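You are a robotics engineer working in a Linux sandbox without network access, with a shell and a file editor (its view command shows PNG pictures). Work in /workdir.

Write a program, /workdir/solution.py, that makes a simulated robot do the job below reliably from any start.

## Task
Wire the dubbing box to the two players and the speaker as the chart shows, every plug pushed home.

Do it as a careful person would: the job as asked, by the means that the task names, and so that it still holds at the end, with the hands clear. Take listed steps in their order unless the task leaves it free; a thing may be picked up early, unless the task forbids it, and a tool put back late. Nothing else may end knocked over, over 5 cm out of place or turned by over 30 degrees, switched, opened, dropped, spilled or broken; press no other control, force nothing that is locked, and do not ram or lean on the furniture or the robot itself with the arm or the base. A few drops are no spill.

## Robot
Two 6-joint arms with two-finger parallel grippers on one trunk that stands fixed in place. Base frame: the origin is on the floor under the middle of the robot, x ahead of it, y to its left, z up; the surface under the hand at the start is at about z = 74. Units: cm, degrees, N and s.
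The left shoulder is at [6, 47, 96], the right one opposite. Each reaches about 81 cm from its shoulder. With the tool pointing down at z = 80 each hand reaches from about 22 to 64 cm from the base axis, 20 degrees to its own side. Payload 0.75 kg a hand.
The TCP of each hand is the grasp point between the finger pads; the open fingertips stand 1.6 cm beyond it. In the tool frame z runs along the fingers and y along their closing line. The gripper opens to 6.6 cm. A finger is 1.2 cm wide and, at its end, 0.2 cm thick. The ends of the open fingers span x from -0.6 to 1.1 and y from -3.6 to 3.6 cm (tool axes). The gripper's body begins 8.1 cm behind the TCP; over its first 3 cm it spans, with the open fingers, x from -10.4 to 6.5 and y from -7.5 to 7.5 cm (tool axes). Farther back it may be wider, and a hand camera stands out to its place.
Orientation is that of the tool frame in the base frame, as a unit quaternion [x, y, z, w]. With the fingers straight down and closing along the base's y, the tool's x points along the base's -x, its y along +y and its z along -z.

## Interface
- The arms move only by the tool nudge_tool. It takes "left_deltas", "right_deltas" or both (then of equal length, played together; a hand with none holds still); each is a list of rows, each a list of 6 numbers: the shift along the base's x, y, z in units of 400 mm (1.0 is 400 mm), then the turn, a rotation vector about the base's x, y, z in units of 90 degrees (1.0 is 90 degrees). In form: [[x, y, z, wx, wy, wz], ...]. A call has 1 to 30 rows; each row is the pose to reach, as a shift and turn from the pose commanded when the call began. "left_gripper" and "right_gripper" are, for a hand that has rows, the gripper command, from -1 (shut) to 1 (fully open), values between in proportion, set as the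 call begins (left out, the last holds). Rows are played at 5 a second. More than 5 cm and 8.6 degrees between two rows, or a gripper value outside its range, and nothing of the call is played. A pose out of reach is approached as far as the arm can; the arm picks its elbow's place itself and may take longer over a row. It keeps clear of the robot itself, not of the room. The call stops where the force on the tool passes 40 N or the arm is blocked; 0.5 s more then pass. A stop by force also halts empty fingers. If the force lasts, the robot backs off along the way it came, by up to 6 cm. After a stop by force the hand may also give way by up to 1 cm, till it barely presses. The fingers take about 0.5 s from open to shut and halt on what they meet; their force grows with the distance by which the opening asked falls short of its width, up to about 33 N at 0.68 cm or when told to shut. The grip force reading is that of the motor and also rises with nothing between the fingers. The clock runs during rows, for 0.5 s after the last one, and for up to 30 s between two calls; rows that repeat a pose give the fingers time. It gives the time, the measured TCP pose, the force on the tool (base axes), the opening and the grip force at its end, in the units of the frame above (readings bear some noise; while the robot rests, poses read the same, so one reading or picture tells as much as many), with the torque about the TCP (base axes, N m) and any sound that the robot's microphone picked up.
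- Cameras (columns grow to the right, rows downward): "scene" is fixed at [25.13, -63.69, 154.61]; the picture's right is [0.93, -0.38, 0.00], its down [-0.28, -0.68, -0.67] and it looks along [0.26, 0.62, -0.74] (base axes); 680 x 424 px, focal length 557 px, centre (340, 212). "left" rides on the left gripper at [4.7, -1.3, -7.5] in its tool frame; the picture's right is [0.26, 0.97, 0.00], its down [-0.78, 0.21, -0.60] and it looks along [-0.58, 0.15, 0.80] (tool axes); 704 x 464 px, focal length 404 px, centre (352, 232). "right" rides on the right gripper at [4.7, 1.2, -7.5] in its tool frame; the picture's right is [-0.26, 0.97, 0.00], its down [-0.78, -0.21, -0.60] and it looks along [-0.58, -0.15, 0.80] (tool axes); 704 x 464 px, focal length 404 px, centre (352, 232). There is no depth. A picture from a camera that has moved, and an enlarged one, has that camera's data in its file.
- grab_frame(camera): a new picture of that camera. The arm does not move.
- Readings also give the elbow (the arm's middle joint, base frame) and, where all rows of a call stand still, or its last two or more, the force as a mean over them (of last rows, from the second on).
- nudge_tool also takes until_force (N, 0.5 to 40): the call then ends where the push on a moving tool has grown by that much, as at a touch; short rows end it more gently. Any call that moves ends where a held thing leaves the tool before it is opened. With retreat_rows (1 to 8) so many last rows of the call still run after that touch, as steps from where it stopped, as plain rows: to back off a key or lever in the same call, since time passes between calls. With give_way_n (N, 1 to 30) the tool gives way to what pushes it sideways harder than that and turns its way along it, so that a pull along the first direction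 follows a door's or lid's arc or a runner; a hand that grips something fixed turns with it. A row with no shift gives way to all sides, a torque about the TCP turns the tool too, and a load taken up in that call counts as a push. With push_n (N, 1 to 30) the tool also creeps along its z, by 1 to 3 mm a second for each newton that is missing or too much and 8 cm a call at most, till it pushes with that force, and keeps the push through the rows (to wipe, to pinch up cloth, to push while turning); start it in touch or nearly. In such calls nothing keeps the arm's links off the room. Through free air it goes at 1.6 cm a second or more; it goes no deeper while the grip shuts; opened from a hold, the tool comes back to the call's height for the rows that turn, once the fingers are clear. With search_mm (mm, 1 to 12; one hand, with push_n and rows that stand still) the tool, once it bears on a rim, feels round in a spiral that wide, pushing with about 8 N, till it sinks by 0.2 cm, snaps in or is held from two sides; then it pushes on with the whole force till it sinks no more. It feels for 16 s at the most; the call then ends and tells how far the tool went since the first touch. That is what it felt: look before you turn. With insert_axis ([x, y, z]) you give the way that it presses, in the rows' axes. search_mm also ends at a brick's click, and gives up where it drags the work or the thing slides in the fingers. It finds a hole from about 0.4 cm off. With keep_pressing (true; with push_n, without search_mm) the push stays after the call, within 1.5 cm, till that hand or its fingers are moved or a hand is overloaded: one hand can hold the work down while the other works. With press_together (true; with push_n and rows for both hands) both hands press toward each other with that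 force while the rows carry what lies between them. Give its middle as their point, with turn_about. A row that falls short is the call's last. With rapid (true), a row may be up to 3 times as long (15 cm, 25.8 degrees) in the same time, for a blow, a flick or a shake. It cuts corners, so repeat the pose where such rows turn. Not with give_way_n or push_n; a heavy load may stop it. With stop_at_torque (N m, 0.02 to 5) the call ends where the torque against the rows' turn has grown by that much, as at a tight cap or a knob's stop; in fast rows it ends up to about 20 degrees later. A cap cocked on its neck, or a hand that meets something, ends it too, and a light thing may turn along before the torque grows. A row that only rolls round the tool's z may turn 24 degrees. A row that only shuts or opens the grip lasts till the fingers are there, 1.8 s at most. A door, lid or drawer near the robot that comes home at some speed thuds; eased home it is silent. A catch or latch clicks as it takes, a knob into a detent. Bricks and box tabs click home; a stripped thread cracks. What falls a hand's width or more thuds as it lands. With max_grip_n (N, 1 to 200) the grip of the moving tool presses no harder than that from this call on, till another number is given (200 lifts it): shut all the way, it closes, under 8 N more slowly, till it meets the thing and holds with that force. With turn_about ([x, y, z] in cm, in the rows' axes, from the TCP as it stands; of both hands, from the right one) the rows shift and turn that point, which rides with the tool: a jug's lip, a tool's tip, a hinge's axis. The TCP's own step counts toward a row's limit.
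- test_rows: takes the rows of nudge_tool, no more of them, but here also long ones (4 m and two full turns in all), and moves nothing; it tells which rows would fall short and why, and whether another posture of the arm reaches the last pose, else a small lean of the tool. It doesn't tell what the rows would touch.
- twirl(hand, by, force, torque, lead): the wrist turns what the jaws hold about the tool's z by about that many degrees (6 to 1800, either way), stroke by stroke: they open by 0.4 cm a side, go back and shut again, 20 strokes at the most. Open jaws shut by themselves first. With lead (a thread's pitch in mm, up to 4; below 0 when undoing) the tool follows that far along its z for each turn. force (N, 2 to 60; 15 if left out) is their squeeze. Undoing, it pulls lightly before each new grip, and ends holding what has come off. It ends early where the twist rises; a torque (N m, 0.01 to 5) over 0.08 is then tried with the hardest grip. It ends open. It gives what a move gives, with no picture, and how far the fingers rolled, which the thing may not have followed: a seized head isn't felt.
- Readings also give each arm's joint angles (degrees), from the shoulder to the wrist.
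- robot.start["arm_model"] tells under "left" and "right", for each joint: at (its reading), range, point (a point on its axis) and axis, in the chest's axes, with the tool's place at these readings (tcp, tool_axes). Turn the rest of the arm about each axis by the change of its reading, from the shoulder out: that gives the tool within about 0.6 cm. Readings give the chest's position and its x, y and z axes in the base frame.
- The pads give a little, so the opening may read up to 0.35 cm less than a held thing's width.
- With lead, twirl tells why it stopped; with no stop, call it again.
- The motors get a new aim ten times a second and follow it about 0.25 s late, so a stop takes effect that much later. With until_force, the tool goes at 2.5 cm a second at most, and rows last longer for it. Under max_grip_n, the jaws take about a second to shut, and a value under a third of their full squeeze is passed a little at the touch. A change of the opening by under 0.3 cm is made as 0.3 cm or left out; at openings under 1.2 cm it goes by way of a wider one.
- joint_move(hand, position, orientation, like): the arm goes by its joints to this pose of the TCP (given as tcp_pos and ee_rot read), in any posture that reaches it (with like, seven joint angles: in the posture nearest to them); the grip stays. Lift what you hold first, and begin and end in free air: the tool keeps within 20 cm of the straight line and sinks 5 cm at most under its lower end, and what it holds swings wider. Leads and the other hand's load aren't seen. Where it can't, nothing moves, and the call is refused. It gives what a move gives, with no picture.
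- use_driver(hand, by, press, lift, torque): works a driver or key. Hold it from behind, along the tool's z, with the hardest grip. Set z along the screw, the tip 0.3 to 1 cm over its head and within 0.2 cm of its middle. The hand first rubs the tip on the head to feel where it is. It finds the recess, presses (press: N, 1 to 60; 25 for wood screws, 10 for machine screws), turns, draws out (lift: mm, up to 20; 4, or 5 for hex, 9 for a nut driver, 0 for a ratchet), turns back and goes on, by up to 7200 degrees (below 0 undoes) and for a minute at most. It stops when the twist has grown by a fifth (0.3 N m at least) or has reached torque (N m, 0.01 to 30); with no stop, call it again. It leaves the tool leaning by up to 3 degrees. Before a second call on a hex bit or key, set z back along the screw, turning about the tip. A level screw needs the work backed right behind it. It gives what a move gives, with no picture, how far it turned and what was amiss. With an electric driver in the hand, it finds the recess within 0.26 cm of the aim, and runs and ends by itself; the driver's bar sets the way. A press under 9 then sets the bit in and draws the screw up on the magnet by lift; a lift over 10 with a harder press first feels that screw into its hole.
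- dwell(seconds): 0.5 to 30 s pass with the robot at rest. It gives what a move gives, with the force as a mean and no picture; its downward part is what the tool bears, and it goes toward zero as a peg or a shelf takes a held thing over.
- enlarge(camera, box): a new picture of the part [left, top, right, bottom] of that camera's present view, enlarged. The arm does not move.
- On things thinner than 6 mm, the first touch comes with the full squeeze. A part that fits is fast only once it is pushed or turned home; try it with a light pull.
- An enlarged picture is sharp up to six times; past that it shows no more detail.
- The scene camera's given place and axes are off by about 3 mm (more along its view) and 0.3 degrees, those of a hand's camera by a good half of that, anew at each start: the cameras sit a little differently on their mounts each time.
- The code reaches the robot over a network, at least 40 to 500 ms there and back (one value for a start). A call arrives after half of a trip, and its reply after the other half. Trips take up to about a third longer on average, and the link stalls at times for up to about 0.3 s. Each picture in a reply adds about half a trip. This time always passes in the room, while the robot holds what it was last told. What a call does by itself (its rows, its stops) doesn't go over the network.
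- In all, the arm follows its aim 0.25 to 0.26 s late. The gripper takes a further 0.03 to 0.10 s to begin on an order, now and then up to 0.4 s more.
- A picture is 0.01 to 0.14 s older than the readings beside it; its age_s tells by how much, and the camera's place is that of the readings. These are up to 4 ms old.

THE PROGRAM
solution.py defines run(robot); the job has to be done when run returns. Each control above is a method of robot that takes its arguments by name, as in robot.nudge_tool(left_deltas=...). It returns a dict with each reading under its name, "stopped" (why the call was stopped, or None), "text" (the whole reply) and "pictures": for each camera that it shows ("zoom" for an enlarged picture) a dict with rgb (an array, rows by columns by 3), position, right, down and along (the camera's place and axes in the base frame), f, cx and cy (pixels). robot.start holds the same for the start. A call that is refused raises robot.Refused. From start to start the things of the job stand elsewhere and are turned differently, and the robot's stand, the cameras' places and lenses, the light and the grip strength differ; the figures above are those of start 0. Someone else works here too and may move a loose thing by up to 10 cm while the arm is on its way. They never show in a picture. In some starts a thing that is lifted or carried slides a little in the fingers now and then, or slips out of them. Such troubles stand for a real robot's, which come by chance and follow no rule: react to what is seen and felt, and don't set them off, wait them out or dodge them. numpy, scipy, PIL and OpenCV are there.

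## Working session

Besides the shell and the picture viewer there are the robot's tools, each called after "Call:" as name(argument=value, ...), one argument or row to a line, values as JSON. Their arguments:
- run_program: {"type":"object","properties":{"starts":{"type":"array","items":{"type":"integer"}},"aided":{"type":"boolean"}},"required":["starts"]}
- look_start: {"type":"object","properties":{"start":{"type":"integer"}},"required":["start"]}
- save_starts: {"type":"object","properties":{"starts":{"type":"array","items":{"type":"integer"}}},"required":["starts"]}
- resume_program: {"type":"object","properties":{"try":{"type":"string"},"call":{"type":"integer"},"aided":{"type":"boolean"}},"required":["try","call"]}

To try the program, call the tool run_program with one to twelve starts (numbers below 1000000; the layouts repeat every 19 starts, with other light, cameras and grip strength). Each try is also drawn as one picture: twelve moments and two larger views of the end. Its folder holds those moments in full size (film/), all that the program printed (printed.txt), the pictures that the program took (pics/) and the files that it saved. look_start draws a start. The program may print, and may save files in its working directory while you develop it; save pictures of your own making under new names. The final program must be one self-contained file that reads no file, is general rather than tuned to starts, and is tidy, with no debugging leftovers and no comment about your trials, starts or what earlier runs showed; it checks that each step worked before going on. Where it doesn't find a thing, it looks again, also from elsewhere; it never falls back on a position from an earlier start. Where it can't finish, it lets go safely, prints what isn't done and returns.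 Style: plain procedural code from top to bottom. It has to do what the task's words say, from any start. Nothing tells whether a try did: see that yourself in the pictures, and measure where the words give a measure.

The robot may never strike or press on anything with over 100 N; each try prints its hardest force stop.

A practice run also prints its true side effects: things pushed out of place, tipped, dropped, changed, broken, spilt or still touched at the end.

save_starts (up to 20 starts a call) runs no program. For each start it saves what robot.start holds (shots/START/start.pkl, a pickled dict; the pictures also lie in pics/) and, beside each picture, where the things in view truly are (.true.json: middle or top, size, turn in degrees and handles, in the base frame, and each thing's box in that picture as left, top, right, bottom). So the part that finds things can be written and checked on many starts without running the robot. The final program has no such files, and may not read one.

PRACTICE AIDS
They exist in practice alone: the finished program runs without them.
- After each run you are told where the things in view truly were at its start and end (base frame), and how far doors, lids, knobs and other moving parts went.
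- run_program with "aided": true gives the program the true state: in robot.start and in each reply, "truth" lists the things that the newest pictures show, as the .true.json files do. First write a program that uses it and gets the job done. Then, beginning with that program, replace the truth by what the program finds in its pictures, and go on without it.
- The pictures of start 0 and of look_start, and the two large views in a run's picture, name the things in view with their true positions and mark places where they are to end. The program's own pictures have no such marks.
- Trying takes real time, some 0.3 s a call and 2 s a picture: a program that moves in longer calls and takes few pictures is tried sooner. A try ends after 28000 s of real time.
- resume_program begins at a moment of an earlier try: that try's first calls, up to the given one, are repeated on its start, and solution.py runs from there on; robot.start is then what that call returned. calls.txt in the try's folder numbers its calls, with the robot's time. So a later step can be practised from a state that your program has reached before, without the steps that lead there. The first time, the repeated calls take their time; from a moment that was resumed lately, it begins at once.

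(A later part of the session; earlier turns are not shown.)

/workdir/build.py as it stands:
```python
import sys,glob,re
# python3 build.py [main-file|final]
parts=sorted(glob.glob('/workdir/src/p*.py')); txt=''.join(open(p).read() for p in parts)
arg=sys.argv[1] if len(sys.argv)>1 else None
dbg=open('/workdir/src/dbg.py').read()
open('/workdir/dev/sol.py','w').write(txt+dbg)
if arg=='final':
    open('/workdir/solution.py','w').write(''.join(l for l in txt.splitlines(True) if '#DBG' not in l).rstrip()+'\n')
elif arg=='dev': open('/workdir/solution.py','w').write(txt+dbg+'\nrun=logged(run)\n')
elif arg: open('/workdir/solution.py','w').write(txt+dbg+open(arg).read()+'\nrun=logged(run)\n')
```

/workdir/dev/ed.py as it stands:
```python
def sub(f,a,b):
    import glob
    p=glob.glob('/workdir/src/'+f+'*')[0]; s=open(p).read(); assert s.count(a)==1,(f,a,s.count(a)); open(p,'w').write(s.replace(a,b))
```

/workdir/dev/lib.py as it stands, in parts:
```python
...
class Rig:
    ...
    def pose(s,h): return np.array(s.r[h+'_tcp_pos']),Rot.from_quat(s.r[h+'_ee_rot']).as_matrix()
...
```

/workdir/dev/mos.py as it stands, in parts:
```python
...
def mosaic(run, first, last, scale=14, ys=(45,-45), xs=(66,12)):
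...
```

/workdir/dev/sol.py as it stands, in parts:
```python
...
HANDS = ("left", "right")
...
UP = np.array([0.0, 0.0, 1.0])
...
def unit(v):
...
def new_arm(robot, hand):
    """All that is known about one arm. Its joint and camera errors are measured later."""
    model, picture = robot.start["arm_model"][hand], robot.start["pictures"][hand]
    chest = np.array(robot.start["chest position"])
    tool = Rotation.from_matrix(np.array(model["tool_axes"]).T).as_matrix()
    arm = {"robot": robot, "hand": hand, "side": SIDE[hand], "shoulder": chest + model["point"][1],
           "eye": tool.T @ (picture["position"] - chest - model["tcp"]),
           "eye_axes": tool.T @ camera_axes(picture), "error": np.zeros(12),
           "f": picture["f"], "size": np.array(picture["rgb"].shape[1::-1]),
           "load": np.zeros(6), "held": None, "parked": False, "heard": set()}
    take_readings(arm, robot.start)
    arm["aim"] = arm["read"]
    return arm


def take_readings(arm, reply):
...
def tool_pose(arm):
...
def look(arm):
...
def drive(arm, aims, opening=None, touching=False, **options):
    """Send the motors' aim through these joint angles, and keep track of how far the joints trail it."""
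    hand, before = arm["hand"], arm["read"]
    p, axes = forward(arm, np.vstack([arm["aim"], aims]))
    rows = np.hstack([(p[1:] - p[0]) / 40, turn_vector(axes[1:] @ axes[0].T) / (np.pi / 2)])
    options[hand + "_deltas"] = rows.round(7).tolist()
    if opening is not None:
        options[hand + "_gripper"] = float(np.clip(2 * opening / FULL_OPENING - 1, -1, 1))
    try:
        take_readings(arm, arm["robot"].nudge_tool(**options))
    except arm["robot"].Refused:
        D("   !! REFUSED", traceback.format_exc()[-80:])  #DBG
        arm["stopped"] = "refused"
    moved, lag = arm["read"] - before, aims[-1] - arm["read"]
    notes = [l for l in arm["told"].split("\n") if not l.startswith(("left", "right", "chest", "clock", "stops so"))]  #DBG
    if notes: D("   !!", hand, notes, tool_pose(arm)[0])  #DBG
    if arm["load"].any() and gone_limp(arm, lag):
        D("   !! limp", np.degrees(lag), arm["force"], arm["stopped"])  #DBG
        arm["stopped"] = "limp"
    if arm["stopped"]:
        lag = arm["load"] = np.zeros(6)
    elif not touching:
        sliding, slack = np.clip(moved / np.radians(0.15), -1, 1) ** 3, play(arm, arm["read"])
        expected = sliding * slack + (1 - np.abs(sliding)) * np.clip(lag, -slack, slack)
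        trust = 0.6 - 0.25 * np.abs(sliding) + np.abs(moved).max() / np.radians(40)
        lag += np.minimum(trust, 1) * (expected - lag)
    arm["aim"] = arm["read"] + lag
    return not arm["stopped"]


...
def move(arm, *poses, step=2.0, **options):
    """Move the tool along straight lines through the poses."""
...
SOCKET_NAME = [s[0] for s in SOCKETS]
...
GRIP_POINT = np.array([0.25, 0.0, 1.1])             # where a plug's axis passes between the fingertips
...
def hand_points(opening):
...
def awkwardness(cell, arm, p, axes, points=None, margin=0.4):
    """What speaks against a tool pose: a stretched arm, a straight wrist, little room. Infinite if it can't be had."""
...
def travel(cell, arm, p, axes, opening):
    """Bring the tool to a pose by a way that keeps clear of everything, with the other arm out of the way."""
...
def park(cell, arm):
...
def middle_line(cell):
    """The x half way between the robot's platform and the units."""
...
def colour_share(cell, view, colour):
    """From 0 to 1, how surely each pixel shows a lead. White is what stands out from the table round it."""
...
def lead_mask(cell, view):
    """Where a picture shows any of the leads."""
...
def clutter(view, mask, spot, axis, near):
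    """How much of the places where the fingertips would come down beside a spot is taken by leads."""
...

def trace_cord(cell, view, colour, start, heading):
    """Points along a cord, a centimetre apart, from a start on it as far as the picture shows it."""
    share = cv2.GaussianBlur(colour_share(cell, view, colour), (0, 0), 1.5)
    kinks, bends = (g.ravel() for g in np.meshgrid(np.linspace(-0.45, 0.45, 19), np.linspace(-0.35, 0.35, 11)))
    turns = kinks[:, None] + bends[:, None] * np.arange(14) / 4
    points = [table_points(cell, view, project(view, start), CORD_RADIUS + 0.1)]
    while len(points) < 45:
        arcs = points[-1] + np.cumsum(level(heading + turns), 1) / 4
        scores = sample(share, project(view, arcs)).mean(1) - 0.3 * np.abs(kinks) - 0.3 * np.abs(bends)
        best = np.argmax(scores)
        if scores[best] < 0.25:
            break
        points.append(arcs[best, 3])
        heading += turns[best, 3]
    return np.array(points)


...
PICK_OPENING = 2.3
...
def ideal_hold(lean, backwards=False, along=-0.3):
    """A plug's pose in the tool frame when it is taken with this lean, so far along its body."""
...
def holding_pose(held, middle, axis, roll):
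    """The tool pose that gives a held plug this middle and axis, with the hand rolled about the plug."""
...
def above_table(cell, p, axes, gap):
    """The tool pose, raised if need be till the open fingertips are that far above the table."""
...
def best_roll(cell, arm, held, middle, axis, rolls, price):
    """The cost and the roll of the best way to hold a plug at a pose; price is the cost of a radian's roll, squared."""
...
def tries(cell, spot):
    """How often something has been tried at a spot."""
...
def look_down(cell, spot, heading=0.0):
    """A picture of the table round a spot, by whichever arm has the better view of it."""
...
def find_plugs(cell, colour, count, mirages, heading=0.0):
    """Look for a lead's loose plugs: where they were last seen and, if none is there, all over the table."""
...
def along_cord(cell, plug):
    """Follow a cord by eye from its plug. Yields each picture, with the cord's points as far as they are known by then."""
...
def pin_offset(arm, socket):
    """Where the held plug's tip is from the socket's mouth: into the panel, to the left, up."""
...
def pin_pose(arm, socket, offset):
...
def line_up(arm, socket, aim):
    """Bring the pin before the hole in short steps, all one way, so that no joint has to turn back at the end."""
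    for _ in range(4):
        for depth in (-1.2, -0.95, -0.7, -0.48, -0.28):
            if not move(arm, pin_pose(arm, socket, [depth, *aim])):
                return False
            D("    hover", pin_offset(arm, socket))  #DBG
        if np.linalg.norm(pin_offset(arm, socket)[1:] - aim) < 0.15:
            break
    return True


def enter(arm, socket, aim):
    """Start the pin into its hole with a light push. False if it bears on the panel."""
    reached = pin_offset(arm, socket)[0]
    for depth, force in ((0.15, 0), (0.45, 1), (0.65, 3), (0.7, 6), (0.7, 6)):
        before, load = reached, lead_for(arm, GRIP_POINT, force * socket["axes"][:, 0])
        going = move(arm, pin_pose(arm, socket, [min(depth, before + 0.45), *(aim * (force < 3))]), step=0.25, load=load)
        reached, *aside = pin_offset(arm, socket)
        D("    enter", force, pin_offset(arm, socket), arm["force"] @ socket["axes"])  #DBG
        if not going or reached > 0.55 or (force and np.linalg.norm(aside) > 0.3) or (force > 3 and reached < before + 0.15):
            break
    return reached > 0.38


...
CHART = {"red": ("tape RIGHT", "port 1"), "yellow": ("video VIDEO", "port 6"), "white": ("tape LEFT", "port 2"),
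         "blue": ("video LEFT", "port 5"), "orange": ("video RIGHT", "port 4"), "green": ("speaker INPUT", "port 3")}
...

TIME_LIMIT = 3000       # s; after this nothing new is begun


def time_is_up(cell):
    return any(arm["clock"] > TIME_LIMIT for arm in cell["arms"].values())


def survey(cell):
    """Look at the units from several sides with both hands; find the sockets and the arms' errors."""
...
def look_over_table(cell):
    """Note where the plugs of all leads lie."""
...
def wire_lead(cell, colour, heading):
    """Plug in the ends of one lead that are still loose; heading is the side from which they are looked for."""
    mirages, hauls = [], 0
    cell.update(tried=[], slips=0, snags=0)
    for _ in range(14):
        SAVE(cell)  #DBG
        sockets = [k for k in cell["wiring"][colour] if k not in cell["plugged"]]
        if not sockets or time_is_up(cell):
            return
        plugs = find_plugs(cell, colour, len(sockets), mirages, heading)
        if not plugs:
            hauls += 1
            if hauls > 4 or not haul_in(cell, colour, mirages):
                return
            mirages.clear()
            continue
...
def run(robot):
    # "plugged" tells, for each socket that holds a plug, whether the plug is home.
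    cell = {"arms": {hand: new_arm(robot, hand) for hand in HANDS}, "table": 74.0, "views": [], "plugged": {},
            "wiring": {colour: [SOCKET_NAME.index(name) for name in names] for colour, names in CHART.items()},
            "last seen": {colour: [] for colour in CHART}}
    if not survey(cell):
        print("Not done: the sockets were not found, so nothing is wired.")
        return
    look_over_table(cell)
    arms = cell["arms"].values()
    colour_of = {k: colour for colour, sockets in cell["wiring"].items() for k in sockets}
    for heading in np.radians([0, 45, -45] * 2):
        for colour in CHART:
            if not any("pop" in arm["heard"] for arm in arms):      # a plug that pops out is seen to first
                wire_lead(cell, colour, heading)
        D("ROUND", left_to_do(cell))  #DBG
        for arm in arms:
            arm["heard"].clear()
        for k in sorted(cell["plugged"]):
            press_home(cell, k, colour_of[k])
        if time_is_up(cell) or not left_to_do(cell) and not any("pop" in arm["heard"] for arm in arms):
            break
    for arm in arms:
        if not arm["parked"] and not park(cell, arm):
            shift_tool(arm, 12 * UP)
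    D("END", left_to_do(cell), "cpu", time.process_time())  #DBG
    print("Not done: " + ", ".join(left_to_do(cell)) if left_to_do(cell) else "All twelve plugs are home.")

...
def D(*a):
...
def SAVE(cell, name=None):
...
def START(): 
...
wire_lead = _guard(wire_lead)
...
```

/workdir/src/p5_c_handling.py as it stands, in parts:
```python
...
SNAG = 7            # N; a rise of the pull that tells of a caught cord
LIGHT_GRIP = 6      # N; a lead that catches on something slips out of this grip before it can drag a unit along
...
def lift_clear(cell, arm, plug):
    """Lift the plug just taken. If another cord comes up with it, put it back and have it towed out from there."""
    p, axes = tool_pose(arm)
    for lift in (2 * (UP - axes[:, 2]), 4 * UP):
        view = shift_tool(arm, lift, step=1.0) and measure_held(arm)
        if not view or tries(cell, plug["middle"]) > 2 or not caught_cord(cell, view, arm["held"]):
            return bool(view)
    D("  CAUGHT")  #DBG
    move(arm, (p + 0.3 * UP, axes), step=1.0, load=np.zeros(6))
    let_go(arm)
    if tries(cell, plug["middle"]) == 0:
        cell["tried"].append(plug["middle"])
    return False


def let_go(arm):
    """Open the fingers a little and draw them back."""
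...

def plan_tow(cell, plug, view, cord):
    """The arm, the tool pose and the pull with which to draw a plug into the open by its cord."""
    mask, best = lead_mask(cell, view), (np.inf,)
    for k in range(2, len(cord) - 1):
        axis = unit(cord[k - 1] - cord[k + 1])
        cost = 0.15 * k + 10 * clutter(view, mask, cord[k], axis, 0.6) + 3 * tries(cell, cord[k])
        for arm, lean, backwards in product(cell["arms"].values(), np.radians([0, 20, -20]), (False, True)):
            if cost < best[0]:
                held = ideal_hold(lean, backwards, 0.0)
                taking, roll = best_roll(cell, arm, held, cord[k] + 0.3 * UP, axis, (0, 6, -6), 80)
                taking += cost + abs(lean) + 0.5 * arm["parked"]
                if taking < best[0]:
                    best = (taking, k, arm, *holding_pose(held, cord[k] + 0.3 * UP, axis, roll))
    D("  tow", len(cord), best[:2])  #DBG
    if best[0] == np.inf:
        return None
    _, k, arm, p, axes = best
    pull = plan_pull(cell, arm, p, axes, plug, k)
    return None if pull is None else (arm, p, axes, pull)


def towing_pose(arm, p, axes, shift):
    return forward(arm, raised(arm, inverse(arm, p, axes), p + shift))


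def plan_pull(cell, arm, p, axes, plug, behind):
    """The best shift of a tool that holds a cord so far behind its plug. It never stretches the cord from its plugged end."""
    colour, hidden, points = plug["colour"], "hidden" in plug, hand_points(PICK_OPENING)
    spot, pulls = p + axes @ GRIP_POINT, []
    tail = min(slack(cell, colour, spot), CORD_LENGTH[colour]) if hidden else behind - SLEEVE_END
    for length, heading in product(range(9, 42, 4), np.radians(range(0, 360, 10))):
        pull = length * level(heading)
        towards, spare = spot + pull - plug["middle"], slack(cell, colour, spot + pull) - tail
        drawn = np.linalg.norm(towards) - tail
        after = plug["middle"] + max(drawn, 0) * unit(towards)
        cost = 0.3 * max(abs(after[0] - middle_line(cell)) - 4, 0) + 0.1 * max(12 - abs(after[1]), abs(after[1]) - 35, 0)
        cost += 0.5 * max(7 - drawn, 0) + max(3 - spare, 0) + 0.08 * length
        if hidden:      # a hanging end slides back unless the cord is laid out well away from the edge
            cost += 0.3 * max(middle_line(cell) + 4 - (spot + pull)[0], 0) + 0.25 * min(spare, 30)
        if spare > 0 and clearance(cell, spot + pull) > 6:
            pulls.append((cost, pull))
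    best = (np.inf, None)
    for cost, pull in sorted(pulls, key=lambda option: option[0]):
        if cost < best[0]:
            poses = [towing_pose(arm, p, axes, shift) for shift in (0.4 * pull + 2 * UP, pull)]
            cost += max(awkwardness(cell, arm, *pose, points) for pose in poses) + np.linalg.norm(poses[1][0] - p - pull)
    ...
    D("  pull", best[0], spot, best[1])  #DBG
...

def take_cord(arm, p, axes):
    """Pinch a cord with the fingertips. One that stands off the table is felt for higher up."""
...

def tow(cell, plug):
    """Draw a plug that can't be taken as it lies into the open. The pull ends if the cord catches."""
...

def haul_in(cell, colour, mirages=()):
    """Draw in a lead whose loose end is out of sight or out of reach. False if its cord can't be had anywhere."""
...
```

```bash
cd /workdir; PYTHONPATH=dev python3 - <<'EOF'
from ed import *
# bumps
sub('p1_','''"load": np.zeros(6), "held": None, "parked": False, "heard": set()}''','''"load": np.zeros(6), "held": None, "parked": False, "heard": set(), "bumps": 0, "trim": np.zeros(2)}''')
sub('p1_','''        take_readings(arm, arm["robot"].nudge_tool(**options))
''','''        take_readings(arm, arm["robot"].nudge_tool(**options))
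        arm["bumps"] += bool(arm["stopped"]) and not arm["load"].any() and "until_force" not in options
''')
sub('p7_','''TIME_LIMIT = 3000       # s; after this nothing new is begun


def time_is_up(cell):
    return any(arm["clock"] > TIME_LIMIT for arm in cell["arms"].values())
''','''# Nothing new is begun after so many seconds, or once an arm has so often run into something unforeseen.
TIME_LIMIT, BUMP_LIMIT = 3000, 8


def must_stop(cell):
    return any(arm["clock"] > TIME_LIMIT or arm["bumps"] >= BUMP_LIMIT for arm in cell["arms"].values())
''')
sub('p7_','if not sockets or time_is_up(cell):','if not sockets or must_stop(cell):')
sub('p7_','if time_is_up(cell) or not left_to_do','if must_stop(cell) or not left_to_do')
sub('p5_c','move(arm, (p + 0.3 * UP, axes), step=1.0, load=np.zeros(6))','move(arm, (p + 1.2 * UP, axes), step=1.0, load=np.zeros(6))')
# trim
sub('p6_','''    """Bring the pin before the hole in short steps, all one way, so that no joint has to turn back at the end."""
    for _ in range(4):
        for depth in (-1.2, -0.95, -0.7, -0.48, -0.28):
            if not move(arm, pin_pose(arm, socket, [depth, *aim])):
                return False
            D("    hover", pin_offset(arm, socket))  #DBG
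        if np.linalg.norm(pin_offset(arm, socket)[1:] - aim) < 0.15:
            break
    return True
''','''    """Bring the pin before the hole in short steps, all one way, so that no joint has to turn back at the end.

    The arm's trim makes up for what such approaches have missed by."""
    for _ in range(5):
        for depth in (-1.2, -0.95, -0.7, -0.48, -0.28):
            if not move(arm, pin_pose(arm, socket, [depth, *(aim + arm["trim"])])):
                return False
            D("    hover", pin_offset(arm, socket))  #DBG
        miss = pin_offset(arm, socket)[1:] - aim
        D("    trim", arm["trim"], miss)  #DBG
        if abs(miss[0]) < 0.13 and -0.07 < miss[1] < 0.13:
            break
        arm["trim"] = np.clip(arm["trim"] - 0.4 * np.clip(miss, -0.2, 0.2), -0.15, 0.15)
    return True
''')
sub('p6_','[min(depth, before + 0.45), *(aim * (force < 3))]','[min(depth, before + 0.45), *((aim + 0.6 * arm["trim"]) * (force < 3))]')
# pinch / drag / unweave
s=open('src/p5_c_handling.py').read()
a=s.index('def plan_tow('); b=s.index('def towing_pose(')
s=s[:a]+'''def plan_pinch(cell, view, cord, pull=np.zeros(3)):
    """At which of these points a cord is best pinched for a pull, with which arm and in what pose. None if at none."""
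    mask, least, best = lead_mask(cell, view), np.inf, None
    for k in range(2, len(cord) - 1):
        axis = unit(cord[k - 1] - cord[k + 1])
        cost = 0.15 * k + 10 * clutter(view, mask, cord[k], axis, 0.6) + 3 * tries(cell, cord[k])
        for arm, lean, backwards in product(cell["arms"].values(), np.radians([0, 20, -20]), (False, True)):
            if cost < least:
                held = ideal_hold(lean, backwards, 0.0)
                taking, roll = best_roll(cell, arm, held, cord[k] + 0.3 * UP, axis, (0, 6, -6), 80)
                taking += cost + abs(lean) + 0.5 * arm["parked"]
                p, axes = holding_pose(held, cord[k] + 0.3 * UP, axis, roll)
                if taking < least and pull.any():
                    taking += awkwardness(cell, arm, *towing_pose(arm, p, axes, pull + 3 * UP), hand_points(PICK_OPENING))
                if taking < least:
                    least, best = taking, (k, arm, p, axes)
    D("  tow", len(cord), least, best and best[0])  #DBG
    return best


'''+s[b:]
a=s.index('def tow(cell'); b=s.index('def haul_in(')
s=s[:a]+'''def drag_cord(cell, arm, p, axes, pull, limit):
    """Pinch a cord and draw it over the table; the pull ends where the force grows by the limit. False if it isn't had."""
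    cell["tried"].append(p + axes @ GRIP_POINT)
    if not travel(cell, arm, p + 2.5 * UP, axes, PICK_OPENING):
        return False
    p, axes = above_table(cell, p - UP, axes, -0.3)
    taken = take_cord(arm, p, axes)
    D("  cord grip", tool_pose(arm)[0] - p, arm["opening"], arm["force"], taken)  #DBG
    if taken:
        shifts = 2 * UP + np.linspace(2 * unit(pull), pull + UP, int(np.linalg.norm(pull) / 9.5) + 2)
        first, *stages = (towing_pose(arm, p, axes, shift) for shift in shifts)
        move(arm, (p + 2 * UP, axes), first, step=1.2, max_grip_n=LIGHT_GRIP)
        cell["snags"] += not all(move(arm, stage, until_force=limit) for stage in stages)
        D("  towed", arm["opening"], tool_pose(arm)[0] - p)  #DBG
        look(arm)  #DBG
    return let_go(arm) and taken


def tow(cell, plug):
    """Draw a plug that can't be taken as it lies into the open, by its cord."""
    for view, cord in along_cord(cell, plug):
        pinch = plan_pinch(cell, view, cord)
        pull = pinch and plan_pull(cell, plug, *pinch)
        if pull is not None:
            towed = drag_cord(cell, *pinch[1:], pull, SNAG + 2 * min(cell["snags"], 3))
            cell["last seen"][plug["colour"]] += [plug["middle"] + 0.5 * pull] * towed
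            return towed
    return False


'''+s[b:]+'''

def unweave(cell, colour, others):
    """Draw a lead out by its bight if it crosses all these others. Lifted along with them, it could slide off the table."""
    cell.update(tried=[], snags=0)
    for _ in range(3):
        plugs = find_plugs(cell, colour, 1, [])
        traces = list(along_cord(cell, plugs[0])) if plugs else []
        D(" WEAVE", [[int(cords_cross(cell, view, colour, other)) for view, _ in traces] for other in others], [len(cord) for _, cord in traces])  #DBG
        if not all(any(cords_cross(cell, view, colour, other) for view, _ in traces) for other in others):
            return
        cord = traces[-1][1]
        bight = np.argmax(np.linalg.norm(cord - cord[0], axis=1))
        x, y, _ = cord[bight]
        pull = np.array([middle_line(cell) - 2 - x, np.clip(y + np.copysign(33, y - cord[0, 1]), -52, 30) - y, 0])
        view = abs(pull[1]) > 8 and look_down(cell, cord[bight])
        pinch = view and plan_pinch(cell, view, cord[max(bight - 3, 0):bight + 4], pull)
        D("  bight", cord[bight], pull, pinch and pinch[1]["hand"])  #DBG
        if pinch and drag_cord(cell, *pinch[1:], pull, 3 * SNAG):
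            cell["last seen"][colour] = [plugs[0]["middle"] + pull]
'''
s=s.replace('def plan_pull(cell, arm, p, axes, plug, behind):','def plan_pull(cell, plug, behind, arm, p, axes):')
open('src/p5_c_handling.py','w').write(s)
sub('p4_','''def trace_cord(''','''def cords_cross(cell, view, colour, other):
    """Whether a picture shows the leads of two colours touching."""
    return np.sum(cv2.dilate(colour_share(cell, view, colour), np.ones((7, 7))) * colour_share(cell, view, other) > 0.7) > 8


def trace_cord(''')
EOF
cat > dev/e13.py <<'EOF'

def run(robot):
    global TIME_LIMIT, drive
    TIME_LIMIT = 1500
    cell = {"arms": {hand: new_arm(robot, hand) for hand in HANDS}, "table": 74.0, "views": [], "plugged": {},
            "wiring": {colour: [SOCKET_NAME.index(name) for name in names] for colour, names in CHART.items()},
            "last seen": {colour: [] for colour in CHART}}
    survey(cell)
    look_over_table(cell)
    SAVE(cell)
    if START() % 19 == 6:
        for colour in ("red", "yellow", "blue"):
            wire_lead(cell, colour, 0.0)
    else:
        wire_lead(cell, "white", 0.0)
        robot.grab_frame(camera="scene")
        unweave(cell, "green", ["blue", "orange"])
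        for arm in cell["arms"].values(): park(cell, arm)
        robot.grab_frame(camera="scene")
    D("END", cell["plugged"])
EOF
python3 build.py dev/e13.py
```

```text
(no output)
```

Call:
run_program(
  starts=[230,234,2320,2339],
)

```text
start 230: the program ran to its end; ended at 303 s after 205 calls; force stops 0; side effects: none; picture: runs/033_start230/film.png
truly, at the start (base frame, cm): green lead middle [32.1, -3.9, 74.4]; green plug middle [24.4, 16.2, 74.6], turned 17.0 degrees; green plug middle [28.2, 17.3, 74.6], turned 17.0 degrees; white lead middle [43.9, -33.5, 74.3]; white plug middle [41.5, -20.3, 74.6], turned 1.0 degrees; white plug middle [43.1, -19.4, 74.6], turned 11.0 degrees; red lead middle [51.4, -47.9, 74.6]; red plug middle [47.8, -39.2, 74.8], turned 26.0 degrees; red plug middle [51.6, -38.4, 74.6], turned 10.0 degrees; yellow lead middle [31.9, -44.1, 74.4]; yellow plug middle [33.8, -34.5, 74.8], turned -15.0 degrees; yellow plug middle [37.7, -36.4, 74.6], turned -27.0 degrees; blue lead middle [38.6, 10.8, 74.4]; blue plug middle [43.5, 24.3, 74.6], turned -29.0 degrees; blue plug middle [47.0, 22.4, 74.6], turned -29.0 degrees; orange lead middle [33.0, 7.9, 74.5]
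truly, at the end (base frame, cm): green lead middle [33.0, -34.2, 74.5]; green plug middle [31.0, -13.8, 74.7], turned 6.0 degrees; green plug middle [33.0, -12.1, 74.7], turned 13.0 degrees; white lead middle [44.1, -9.1, 75.4]; white plug middle [55.0, -17.5, 78.2], turned 83.0 degrees; white plug middle [54.9, -1.0, 78.2], turned 90.0 degrees; red lead middle [51.4, -47.9, 74.6]; red plug middle [47.8, -39.2, 74.8], turned 25.0 degrees; red plug middle [51.6, -38.4, 74.6], turned 10.0 degrees; yellow lead middle [31.9, -44.2, 74.3]; yellow plug middle [33.8, -34.6, 74.9], turned -14.0 degrees; yellow plug middle [37.8, -36.4, 74.7], turned -26.0 degrees; blue lead middle [37.5, -6.1, 74.6]; blue plug middle [38.7, 7.8, 74.7], turned -10.0 degrees; blue plug middle [41.4, 7.9, 74.7], turned -14.0 degrees; orange lead middle [35.1, -10.0, 74.7]

start 234: the program ran to its end; ended at 588 s after 326 calls; force stops 1, the hardest at 40 N; side effects: none; picture: runs/033_start234/film.png
truly, at the start (base frame, cm): green lead middle [28.9, -4.0, 74.0]; green plug middle [34.8, 16.6, 74.6], turned -10.0 degrees; white lead middle [30.4, -49.6, 74.3]; white plug middle [29.3, -35.8, 74.6], turned -2.0 degrees; white plug middle [33.3, -36.0, 74.6], turned -2.0 degrees; red lead middle [51.8, -31.0, 74.5]; red plug middle [47.1, -22.6, 74.8], turned 23.0 degrees; red plug middle [51.0, -21.6, 74.6], turned 14.0 degrees; yellow lead middle [41.0, -43.4, 74.4]; yellow plug middle [39.7, -33.6, 74.8], turned 3.0 degrees; yellow plug middle [44.0, -34.1, 74.6], turned -8.0 degrees; blue lead middle [49.1, 11.6, 74.4]; blue plug middle [48.2, 25.8, 74.6], turned -5.0 degrees; blue plug middle [52.2, 25.5, 74.6], turned -5.0 degrees; orange lead middle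 [46.6, 5.4, 74.3]; orange plug middle [39.7, 23.2, 74.6], turned 17.0 degrees
truly, at the end (base frame, cm): green lead middle [28.9, -4.0, 74.0]; green plug middle [31.0, 17.3, 74.7], turned -10.0 degrees; white lead middle [30.4, -49.6, 74.3]; white plug middle [29.3, -35.8, 74.6], turned -2.0 degrees; white plug middle [33.3, -36.0, 74.6], turned -2.0 degrees; red lead middle [51.4, -10.6, 76.1]; red plug middle [60.0, -5.6, 78.2], turned -88.0 degrees; red plug middle [60.0, -13.5, 78.2], turned -90.0 degrees; yellow lead middle [53.4, -40.9, 76.1]; yellow plug middle [59.5, -42.9, 78.2], turned -95.0 degrees; blue lead middle [50.2, -40.3, 75.7]; blue plug middle [59.2, -47.5, 78.2], turned 85.0 degrees; blue plug middle [60.0, -29.5, 78.2], turned -89.0 degrees; orange lead middle [48.5, 15.2, 75.6]; orange plug middle [42.3, 24.0, 74.7], turned 12.0 degrees; video player middle [68.3, -53.7, 79.3], turned -95.0 degrees

start 2320: the program ran to its end; ended at 398 s after 267 calls; force stops 0; side effects: none; picture: runs/033_start2320/film.png
truly, at the start (base frame, cm): green lead middle [32.1, -3.9, 74.4]; green plug middle [24.3, 16.2, 74.6], turned 17.0 degrees; green plug middle [28.2, 17.3, 74.6], turned 17.0 degrees; white lead middle [43.9, -33.5, 74.3]; white plug middle [41.5, -20.3, 74.6], turned 1.0 degrees; white plug middle [43.1, -19.4, 74.6], turned 11.0 degrees; red lead middle [51.4, -47.9, 74.6]; red plug middle [47.8, -39.2, 74.8], turned 26.0 degrees; red plug middle [51.6, -38.4, 74.6], turned 10.0 degrees; yellow lead middle [31.9, -44.1, 74.4]; yellow plug middle [33.8, -34.5, 74.8], turned -15.0 degrees; yellow plug middle [37.8, -36.4, 74.6], turned -27.0 degrees; blue lead middle [38.6, 10.8, 74.4]; blue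 plug middle [43.4, 24.3, 74.6], turned -29.0 degrees; blue plug middle [46.9, 22.4, 74.6], turned -29.0 degrees; orange lead middle [33.0, 7.9, 74.5]
truly, at the end (base frame, cm): green lead middle [33.2, -34.1, 74.5]; green plug middle [31.1, -13.7, 74.7], turned 6.0 degrees; green plug middle [33.1, -12.0, 74.7], turned 9.0 degrees; white lead middle [44.4, -9.1, 76.1]; white plug middle [55.0, -1.1, 78.2], turned 91.0 degrees; white plug middle [54.9, -17.5, 78.2], turned -87.0 degrees; red lead middle [51.4, -47.9, 74.6]; red plug middle [47.8, -39.2, 74.8], turned 25.0 degrees; red plug middle [51.6, -38.4, 74.6], turned 10.0 degrees; yellow lead middle [31.9, -44.1, 74.3]; yellow plug middle [33.8, -34.5, 74.9], turned -14.0 degrees; yellow plug middle [37.8, -36.4, 74.7], turned -27.0 degrees; blue lead middle [37.5, -5.8, 74.4]; blue plug middle [38.8, 7.9, 74.7], turned -9.0 degrees; blue plug middle [41.4, 8.3, 74.7], turned 152.0 degrees; orange lead middle [35.3, -9.8, 74.6]

start 2339: the program ran to its end; ended at 293 s after 191 calls; force stops 0; side effects: none; picture: runs/033_start2339/film.png
truly, at the start (base frame, cm): green lead middle [32.1, -3.9, 74.4]; green plug middle [24.4, 16.2, 74.6], turned 17.0 degrees; green plug middle [28.2, 17.3, 74.6], turned 17.0 degrees; white lead middle [43.9, -33.5, 74.3]; white plug middle [41.5, -20.3, 74.6], turned 1.0 degrees; white plug middle [43.1, -19.4, 74.6], turned 11.0 degrees; red lead middle [51.4, -47.9, 74.6]; red plug middle [47.8, -39.2, 74.8], turned 26.0 degrees; red plug middle [51.6, -38.4, 74.6], turned 10.0 degrees; yellow lead middle [31.9, -44.1, 74.4]; yellow plug middle [33.8, -34.5, 74.8], turned -15.0 degrees; yellow plug middle [37.7, -36.4, 74.6],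 turned -27.0 degrees; blue lead middle [38.6, 10.8, 74.4]; blue plug middle [43.5, 24.3, 74.6], turned -29.0 degrees; blue plug middle [47.0, 22.4, 74.6], turned -29.0 degrees; orange lead middle [33.0, 7.9, 74.5]
truly, at the end (base frame, cm): green lead middle [33.1, -33.7, 74.4]; green plug middle [31.0, -13.6, 74.7], turned 7.0 degrees; green plug middle [33.2, -11.3, 74.7], turned 2.0 degrees; white lead middle [44.7, -9.5, 76.1]; white plug middle [55.0, -1.1, 78.2], turned -92.0 degrees; white plug middle [55.0, -17.5, 78.2], turned -89.0 degrees; red lead middle [51.4, -47.9, 74.6]; red plug middle [47.8, -39.2, 74.8], turned 25.0 degrees; red plug middle [51.6, -38.4, 74.6], turned 10.0 degrees; yellow lead middle [31.9, -44.2, 74.3]; yellow plug middle [33.8, -34.6, 74.9], turned -14.0 degrees; yellow plug middle [37.8, -36.4, 74.7], turned -26.0 degrees; blue lead middle [37.8, -5.4, 74.4]; blue plug middle [39.0, 8.5, 74.7], turned -9.0 degrees; blue plug middle [41.7, 8.4, 74.7], turned -6.0 degrees; orange lead middle [35.2, -9.4, 74.6]
```

```bash
cd /workdir; grep -h "WEAVE\|bight\|towed\|cord grip" runs/033_start230/dbg.txt runs/033_start2339/dbg.txt | cut -c1-140; python3 dev/ent2.py 033 | tail -3; grep -h "trim\|HOME" runs/033_start234/dbg.txt | cut -c1-90; ls runs/033_start230/pics | tail -12
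```

```text
[164 243s]  WEAVE [[1, 1, 1], [1, 1, 1]] [15, 29, 52]
[166 246s]   bight [38.11 -20.62 74.15] [-3.18 -31.38 0.] right
[170 252s]   cord grip [-0.02 0.05 0.18] 0.23 [-7.82 -6.54 9.64] True
[175 270s]   towed 0.34 [-3.46 -31.23 2.87]
[190 287s]  WEAVE [[1, 0, 0, 1], [1, 0, 0, 1]] [15, 29, 52, 55]
[190 287s]   bight [34.25 -51.83 74.15] [0.68 -0.17 0.] False
[202 299s]  WEAVE [[1, 0, 0, 1], [1, 0, 0, 1]] [15, 29, 52, 55]
[202 299s]   bight [34.19 -51.82 74.15] [0.74 -0.18 0.] False
[152 231s]  WEAVE [[1, 1, 1, 1], [1, 1, 1, 1]] [15, 29, 52, 74]
[155 237s]   bight [37.52 -20.67 74.67] [-2.54 -31.33 0.] right
[160 245s]   cord grip [0.19 0.13 0.05] 0.29 [-3.06 -3.77 2.7] True
[165 263s]   towed 0.34 [-2.7 -31.16 2.8]
[178 277s]  WEAVE [[1, 0, 0], [1, 1, 1]] [14, 27, 38]
[178 277s]   bight [34.95 -51.39 74.67] [0.03 -0.61 0.] False
[188 289s]  WEAVE [[1, 0, 0], [1, 1, 1]] [14, 27, 38]
[188 289s]   bight [34.96 -51.37 74.67] [0.02 -0.63 0.] False
-0.05   0/0     0/0     0/0     0/0     0/0     0/0     0/0  
-0.10   0/0     0/0     0/0     0/0     0/0     0/0     0/0  
-1.00   0/0     0/0     0/0     0/0     0/0     0/0     0/0  
[59 111s]     trim [0. 0.] [0.1 -0.13]
[64 118s]     trim [-0.04 0.05] [-0.12 -0.05]
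[74 133s]   HOME right red 3 0 True [1.47 0.08 -0.02]
[98 178s]     trim [-0.04 0.05] [0.16 0.34]
[103 185s]     trim [-0.1 -0.03] [-0.15 -0.14]
[108 192s]     trim [-0.04 0.03] [-0.05 0.01]
[120 211s]   HOME right red 2 0 True [1.41 -0. -0.]
[144 259s]     trim [-0.04 0.03] [0.13 0.08]
[149 266s]     trim [-0.1 -0.] [-0.22 -0.03]
[154 274s]     trim [-0.02 0.01] [-0.16 -0.11]
[159 281s]     trim [0.05 0.05] [0.06 0.02]
[168 295s]   HOME right yellow 8 0 True [1.38 -0. 0.02]
[192 339s]     trim [0.05 0.05] [-0.09 -0.08]
[197 347s]     trim [0.08 0.08] [0.05 -0.03]
[210 366s]   HOME right yellow 9 0 True [1.62 0.26 -0.07]
[256 473s]     trim [0.08 0.08] [0.04 0.06]
[267 490s]   HOME right blue 7 0 True [1.46 -0.02 -0.01]
[292 535s]     trim [0.08 0.08] [0.14 0.01]
[297 543s]     trim [0.03 0.08] [-0.02 0.04]
[308 559s]   HOME right blue 10 0 False [1.1 0.02 -0.1]
228_right.json
228_right.png
230_right.json
230_right.png
232_right.json
232_right.png
235_right.json
235_right.png
237_right.json
237_right.png
240_scene.json
240_scene.png
```

```bash
cd /workdir; python3 - <<'EOF'
import sys; sys.path.insert(0,'dev')
from mos import *
a=mosaic('033_start230',176,205,12,(25,-58),(58,18))
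s=cv2.imread(sorted(glob.glob('runs/033_start230/pics/*scene.png'))[-1])[:,:,::-1]
s=cv2.resize(s,(a.shape[1],int(s.shape[0]*a.shape[1]/s.shape[1])))
cv2.imwrite('view/m.png',np.vstack([a,s])[:,:,::-1])
EOF
tail -22 runs/033_start234/dbg.txt | cut -c1-150
```

```text
[299 546s]     enter 1 [0.35 0.02 0.04] [-9.1 -0.23 4.5]
[300 548s]     enter 3 [0.66 0.02 0.07] [-6.39 -0.27 3.3]
[301 549s]     push 5.0 [0.11 -0.02 0.01] [-12.26 -1.02 2.3] 1.13 [0. 0.] [-0. 0. 1.]
[302 551s]     push 8.0 [0.17 -0.05 0.01] [-19.21 -2.02 4.1] 1.13 [0.19 -0.08] [-0. 1. 1.]
[303 552s]     push 11.0 [0.2 -0.06 0.01] [-20.4 -2.39 3.8] 1.13 [0.61 -0.16] [-0. 1. 1.]
[304 554s]     push 14.0 [0.36 -0.07 -0.02] [-22.18 -0.99 5.6] 1.14 [1.1 -0.24] [-0. 1. 2.]
[305 555s]     push 17.0 [0.43 -0.08 -0.01] [-30.67 -3.09 5.3] 1.14 [1.67 -0.08] [-0. 2. 2.]
[306 557s]     push 20.0 [0.48 -0.08 -0.01] [-31.7 -2.65 6.9] 1.15 [2.32 -0.] [-0. 3. 2.]
[308 559s]   HOME right blue 10 0 False [1.1 0.02 -0.1]
[312 566s]   inspect video LEFT False empty [] gap 0.43 match 1.0 rim 0.94 [-0.17 0.17 -0.19] [1. 0. 0.03]
[314 569s]   above 0.48 1.0 0.94 -15.0 0.24
[316 573s]   down [-0.01 0. -0.02] 0.02 [-8.2 -0.6 4.]
[317 574s]   sleeve r [0.06 -0.03 0.03] 0.64 0.48
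[318 576s]     push 9.0 [0.02 0.01 -0.03] [-19.44 -1.64 5.2] 0.64 [0. 0.] [-0. -0. -0.]
[319 577s]     push 12.0 [0.02 0.01 -0.05] [-19.16 0.78 3.6] 0.64 [-0.09 0.24] [-0. 0. 0.]
[320 579s]     push 15.0 [0.07 0.01 -0.02] [-25.69 -0.74 2.1] 0.64 [-0.18 0.63] [-0. 0. 0.]
[321 580s]     push 18.0 [0.18 0.05 0.02] [-25.84 0.15 2.2] 0.64 [-0.3 0.79] [-0. -0. 1.]
[322 582s]    !! right ['heard: snap'] [56.77 -46.84 78.97]
[322 582s]     push 21.0 [0.39 0.07 0.02] [-26.76 0.51 3.4] 0.62 [-0.71 0.62] [-1. -0. 1.]
[323 583s]     push 21.0 [0.51 0.05 0.04] [-29.35 0.28 4.5] 0.62 [-1.23 0.44] [-1. -0. 2.]
[324 585s]   pressed True 0.62
[326 588s] END {3: True, 2: True, 8: True, 9: True, 7: True, 10: True}
```

View /workdir/view/m.png

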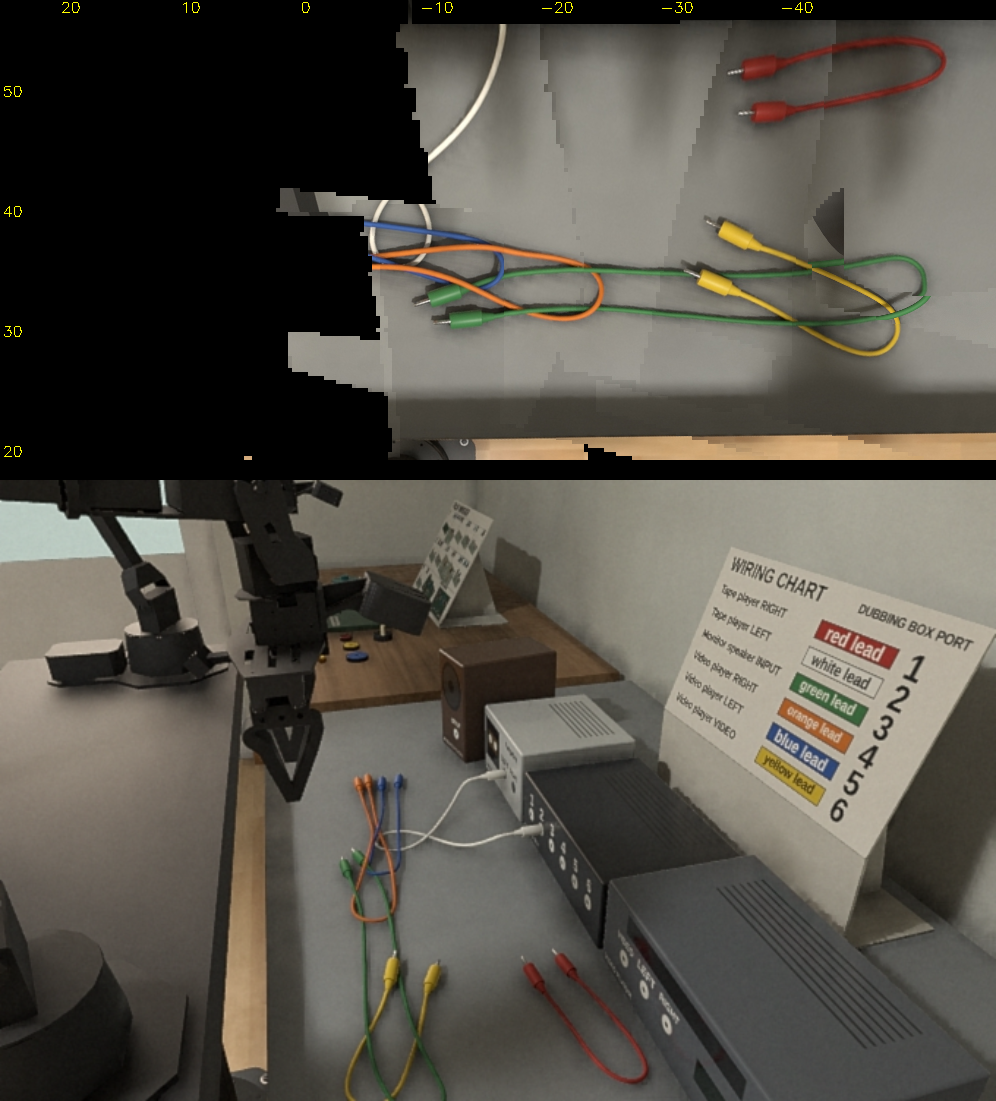

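```bash
cd /workdir; PYTHONPATH=dev python3 - <<'EOF'
from ed import *
sub('p5_c','''        view = abs(pull[1]) > 8 and look_down(cell, cord[bight])
''','''        if abs(pull[1]) < 8:
            return
        view = look_down(cell, cord[bight])
''')
EOF
cat > dev/e14.py <<'EOF'

def run(robot):
    global TIME_LIMIT, let_go
    TIME_LIMIT = 900
    cell = {"arms": {hand: new_arm(robot, hand) for hand in HANDS}, "table": 74.0, "views": [], "plugged": {},
            "wiring": {colour: [SOCKET_NAME.index(name) for name in names] for colour, names in CHART.items()},
            "last seen": {colour: [] for colour in CHART}}
    let0 = let_go
    def let_go(arm):
        r = let0(arm); robot.grab_frame(camera="scene"); return r
    survey(cell)
    look_over_table(cell)
    SAVE(cell)
    unweave(cell, "green", ["blue", "orange"])
    for colour in ["blue", "orange", "green"]:
        wire_lead(cell, colour, 0.0)
    D("END", cell["plugged"])
EOF
python3 build.py dev/e14.py
```

```text
(no output)
```

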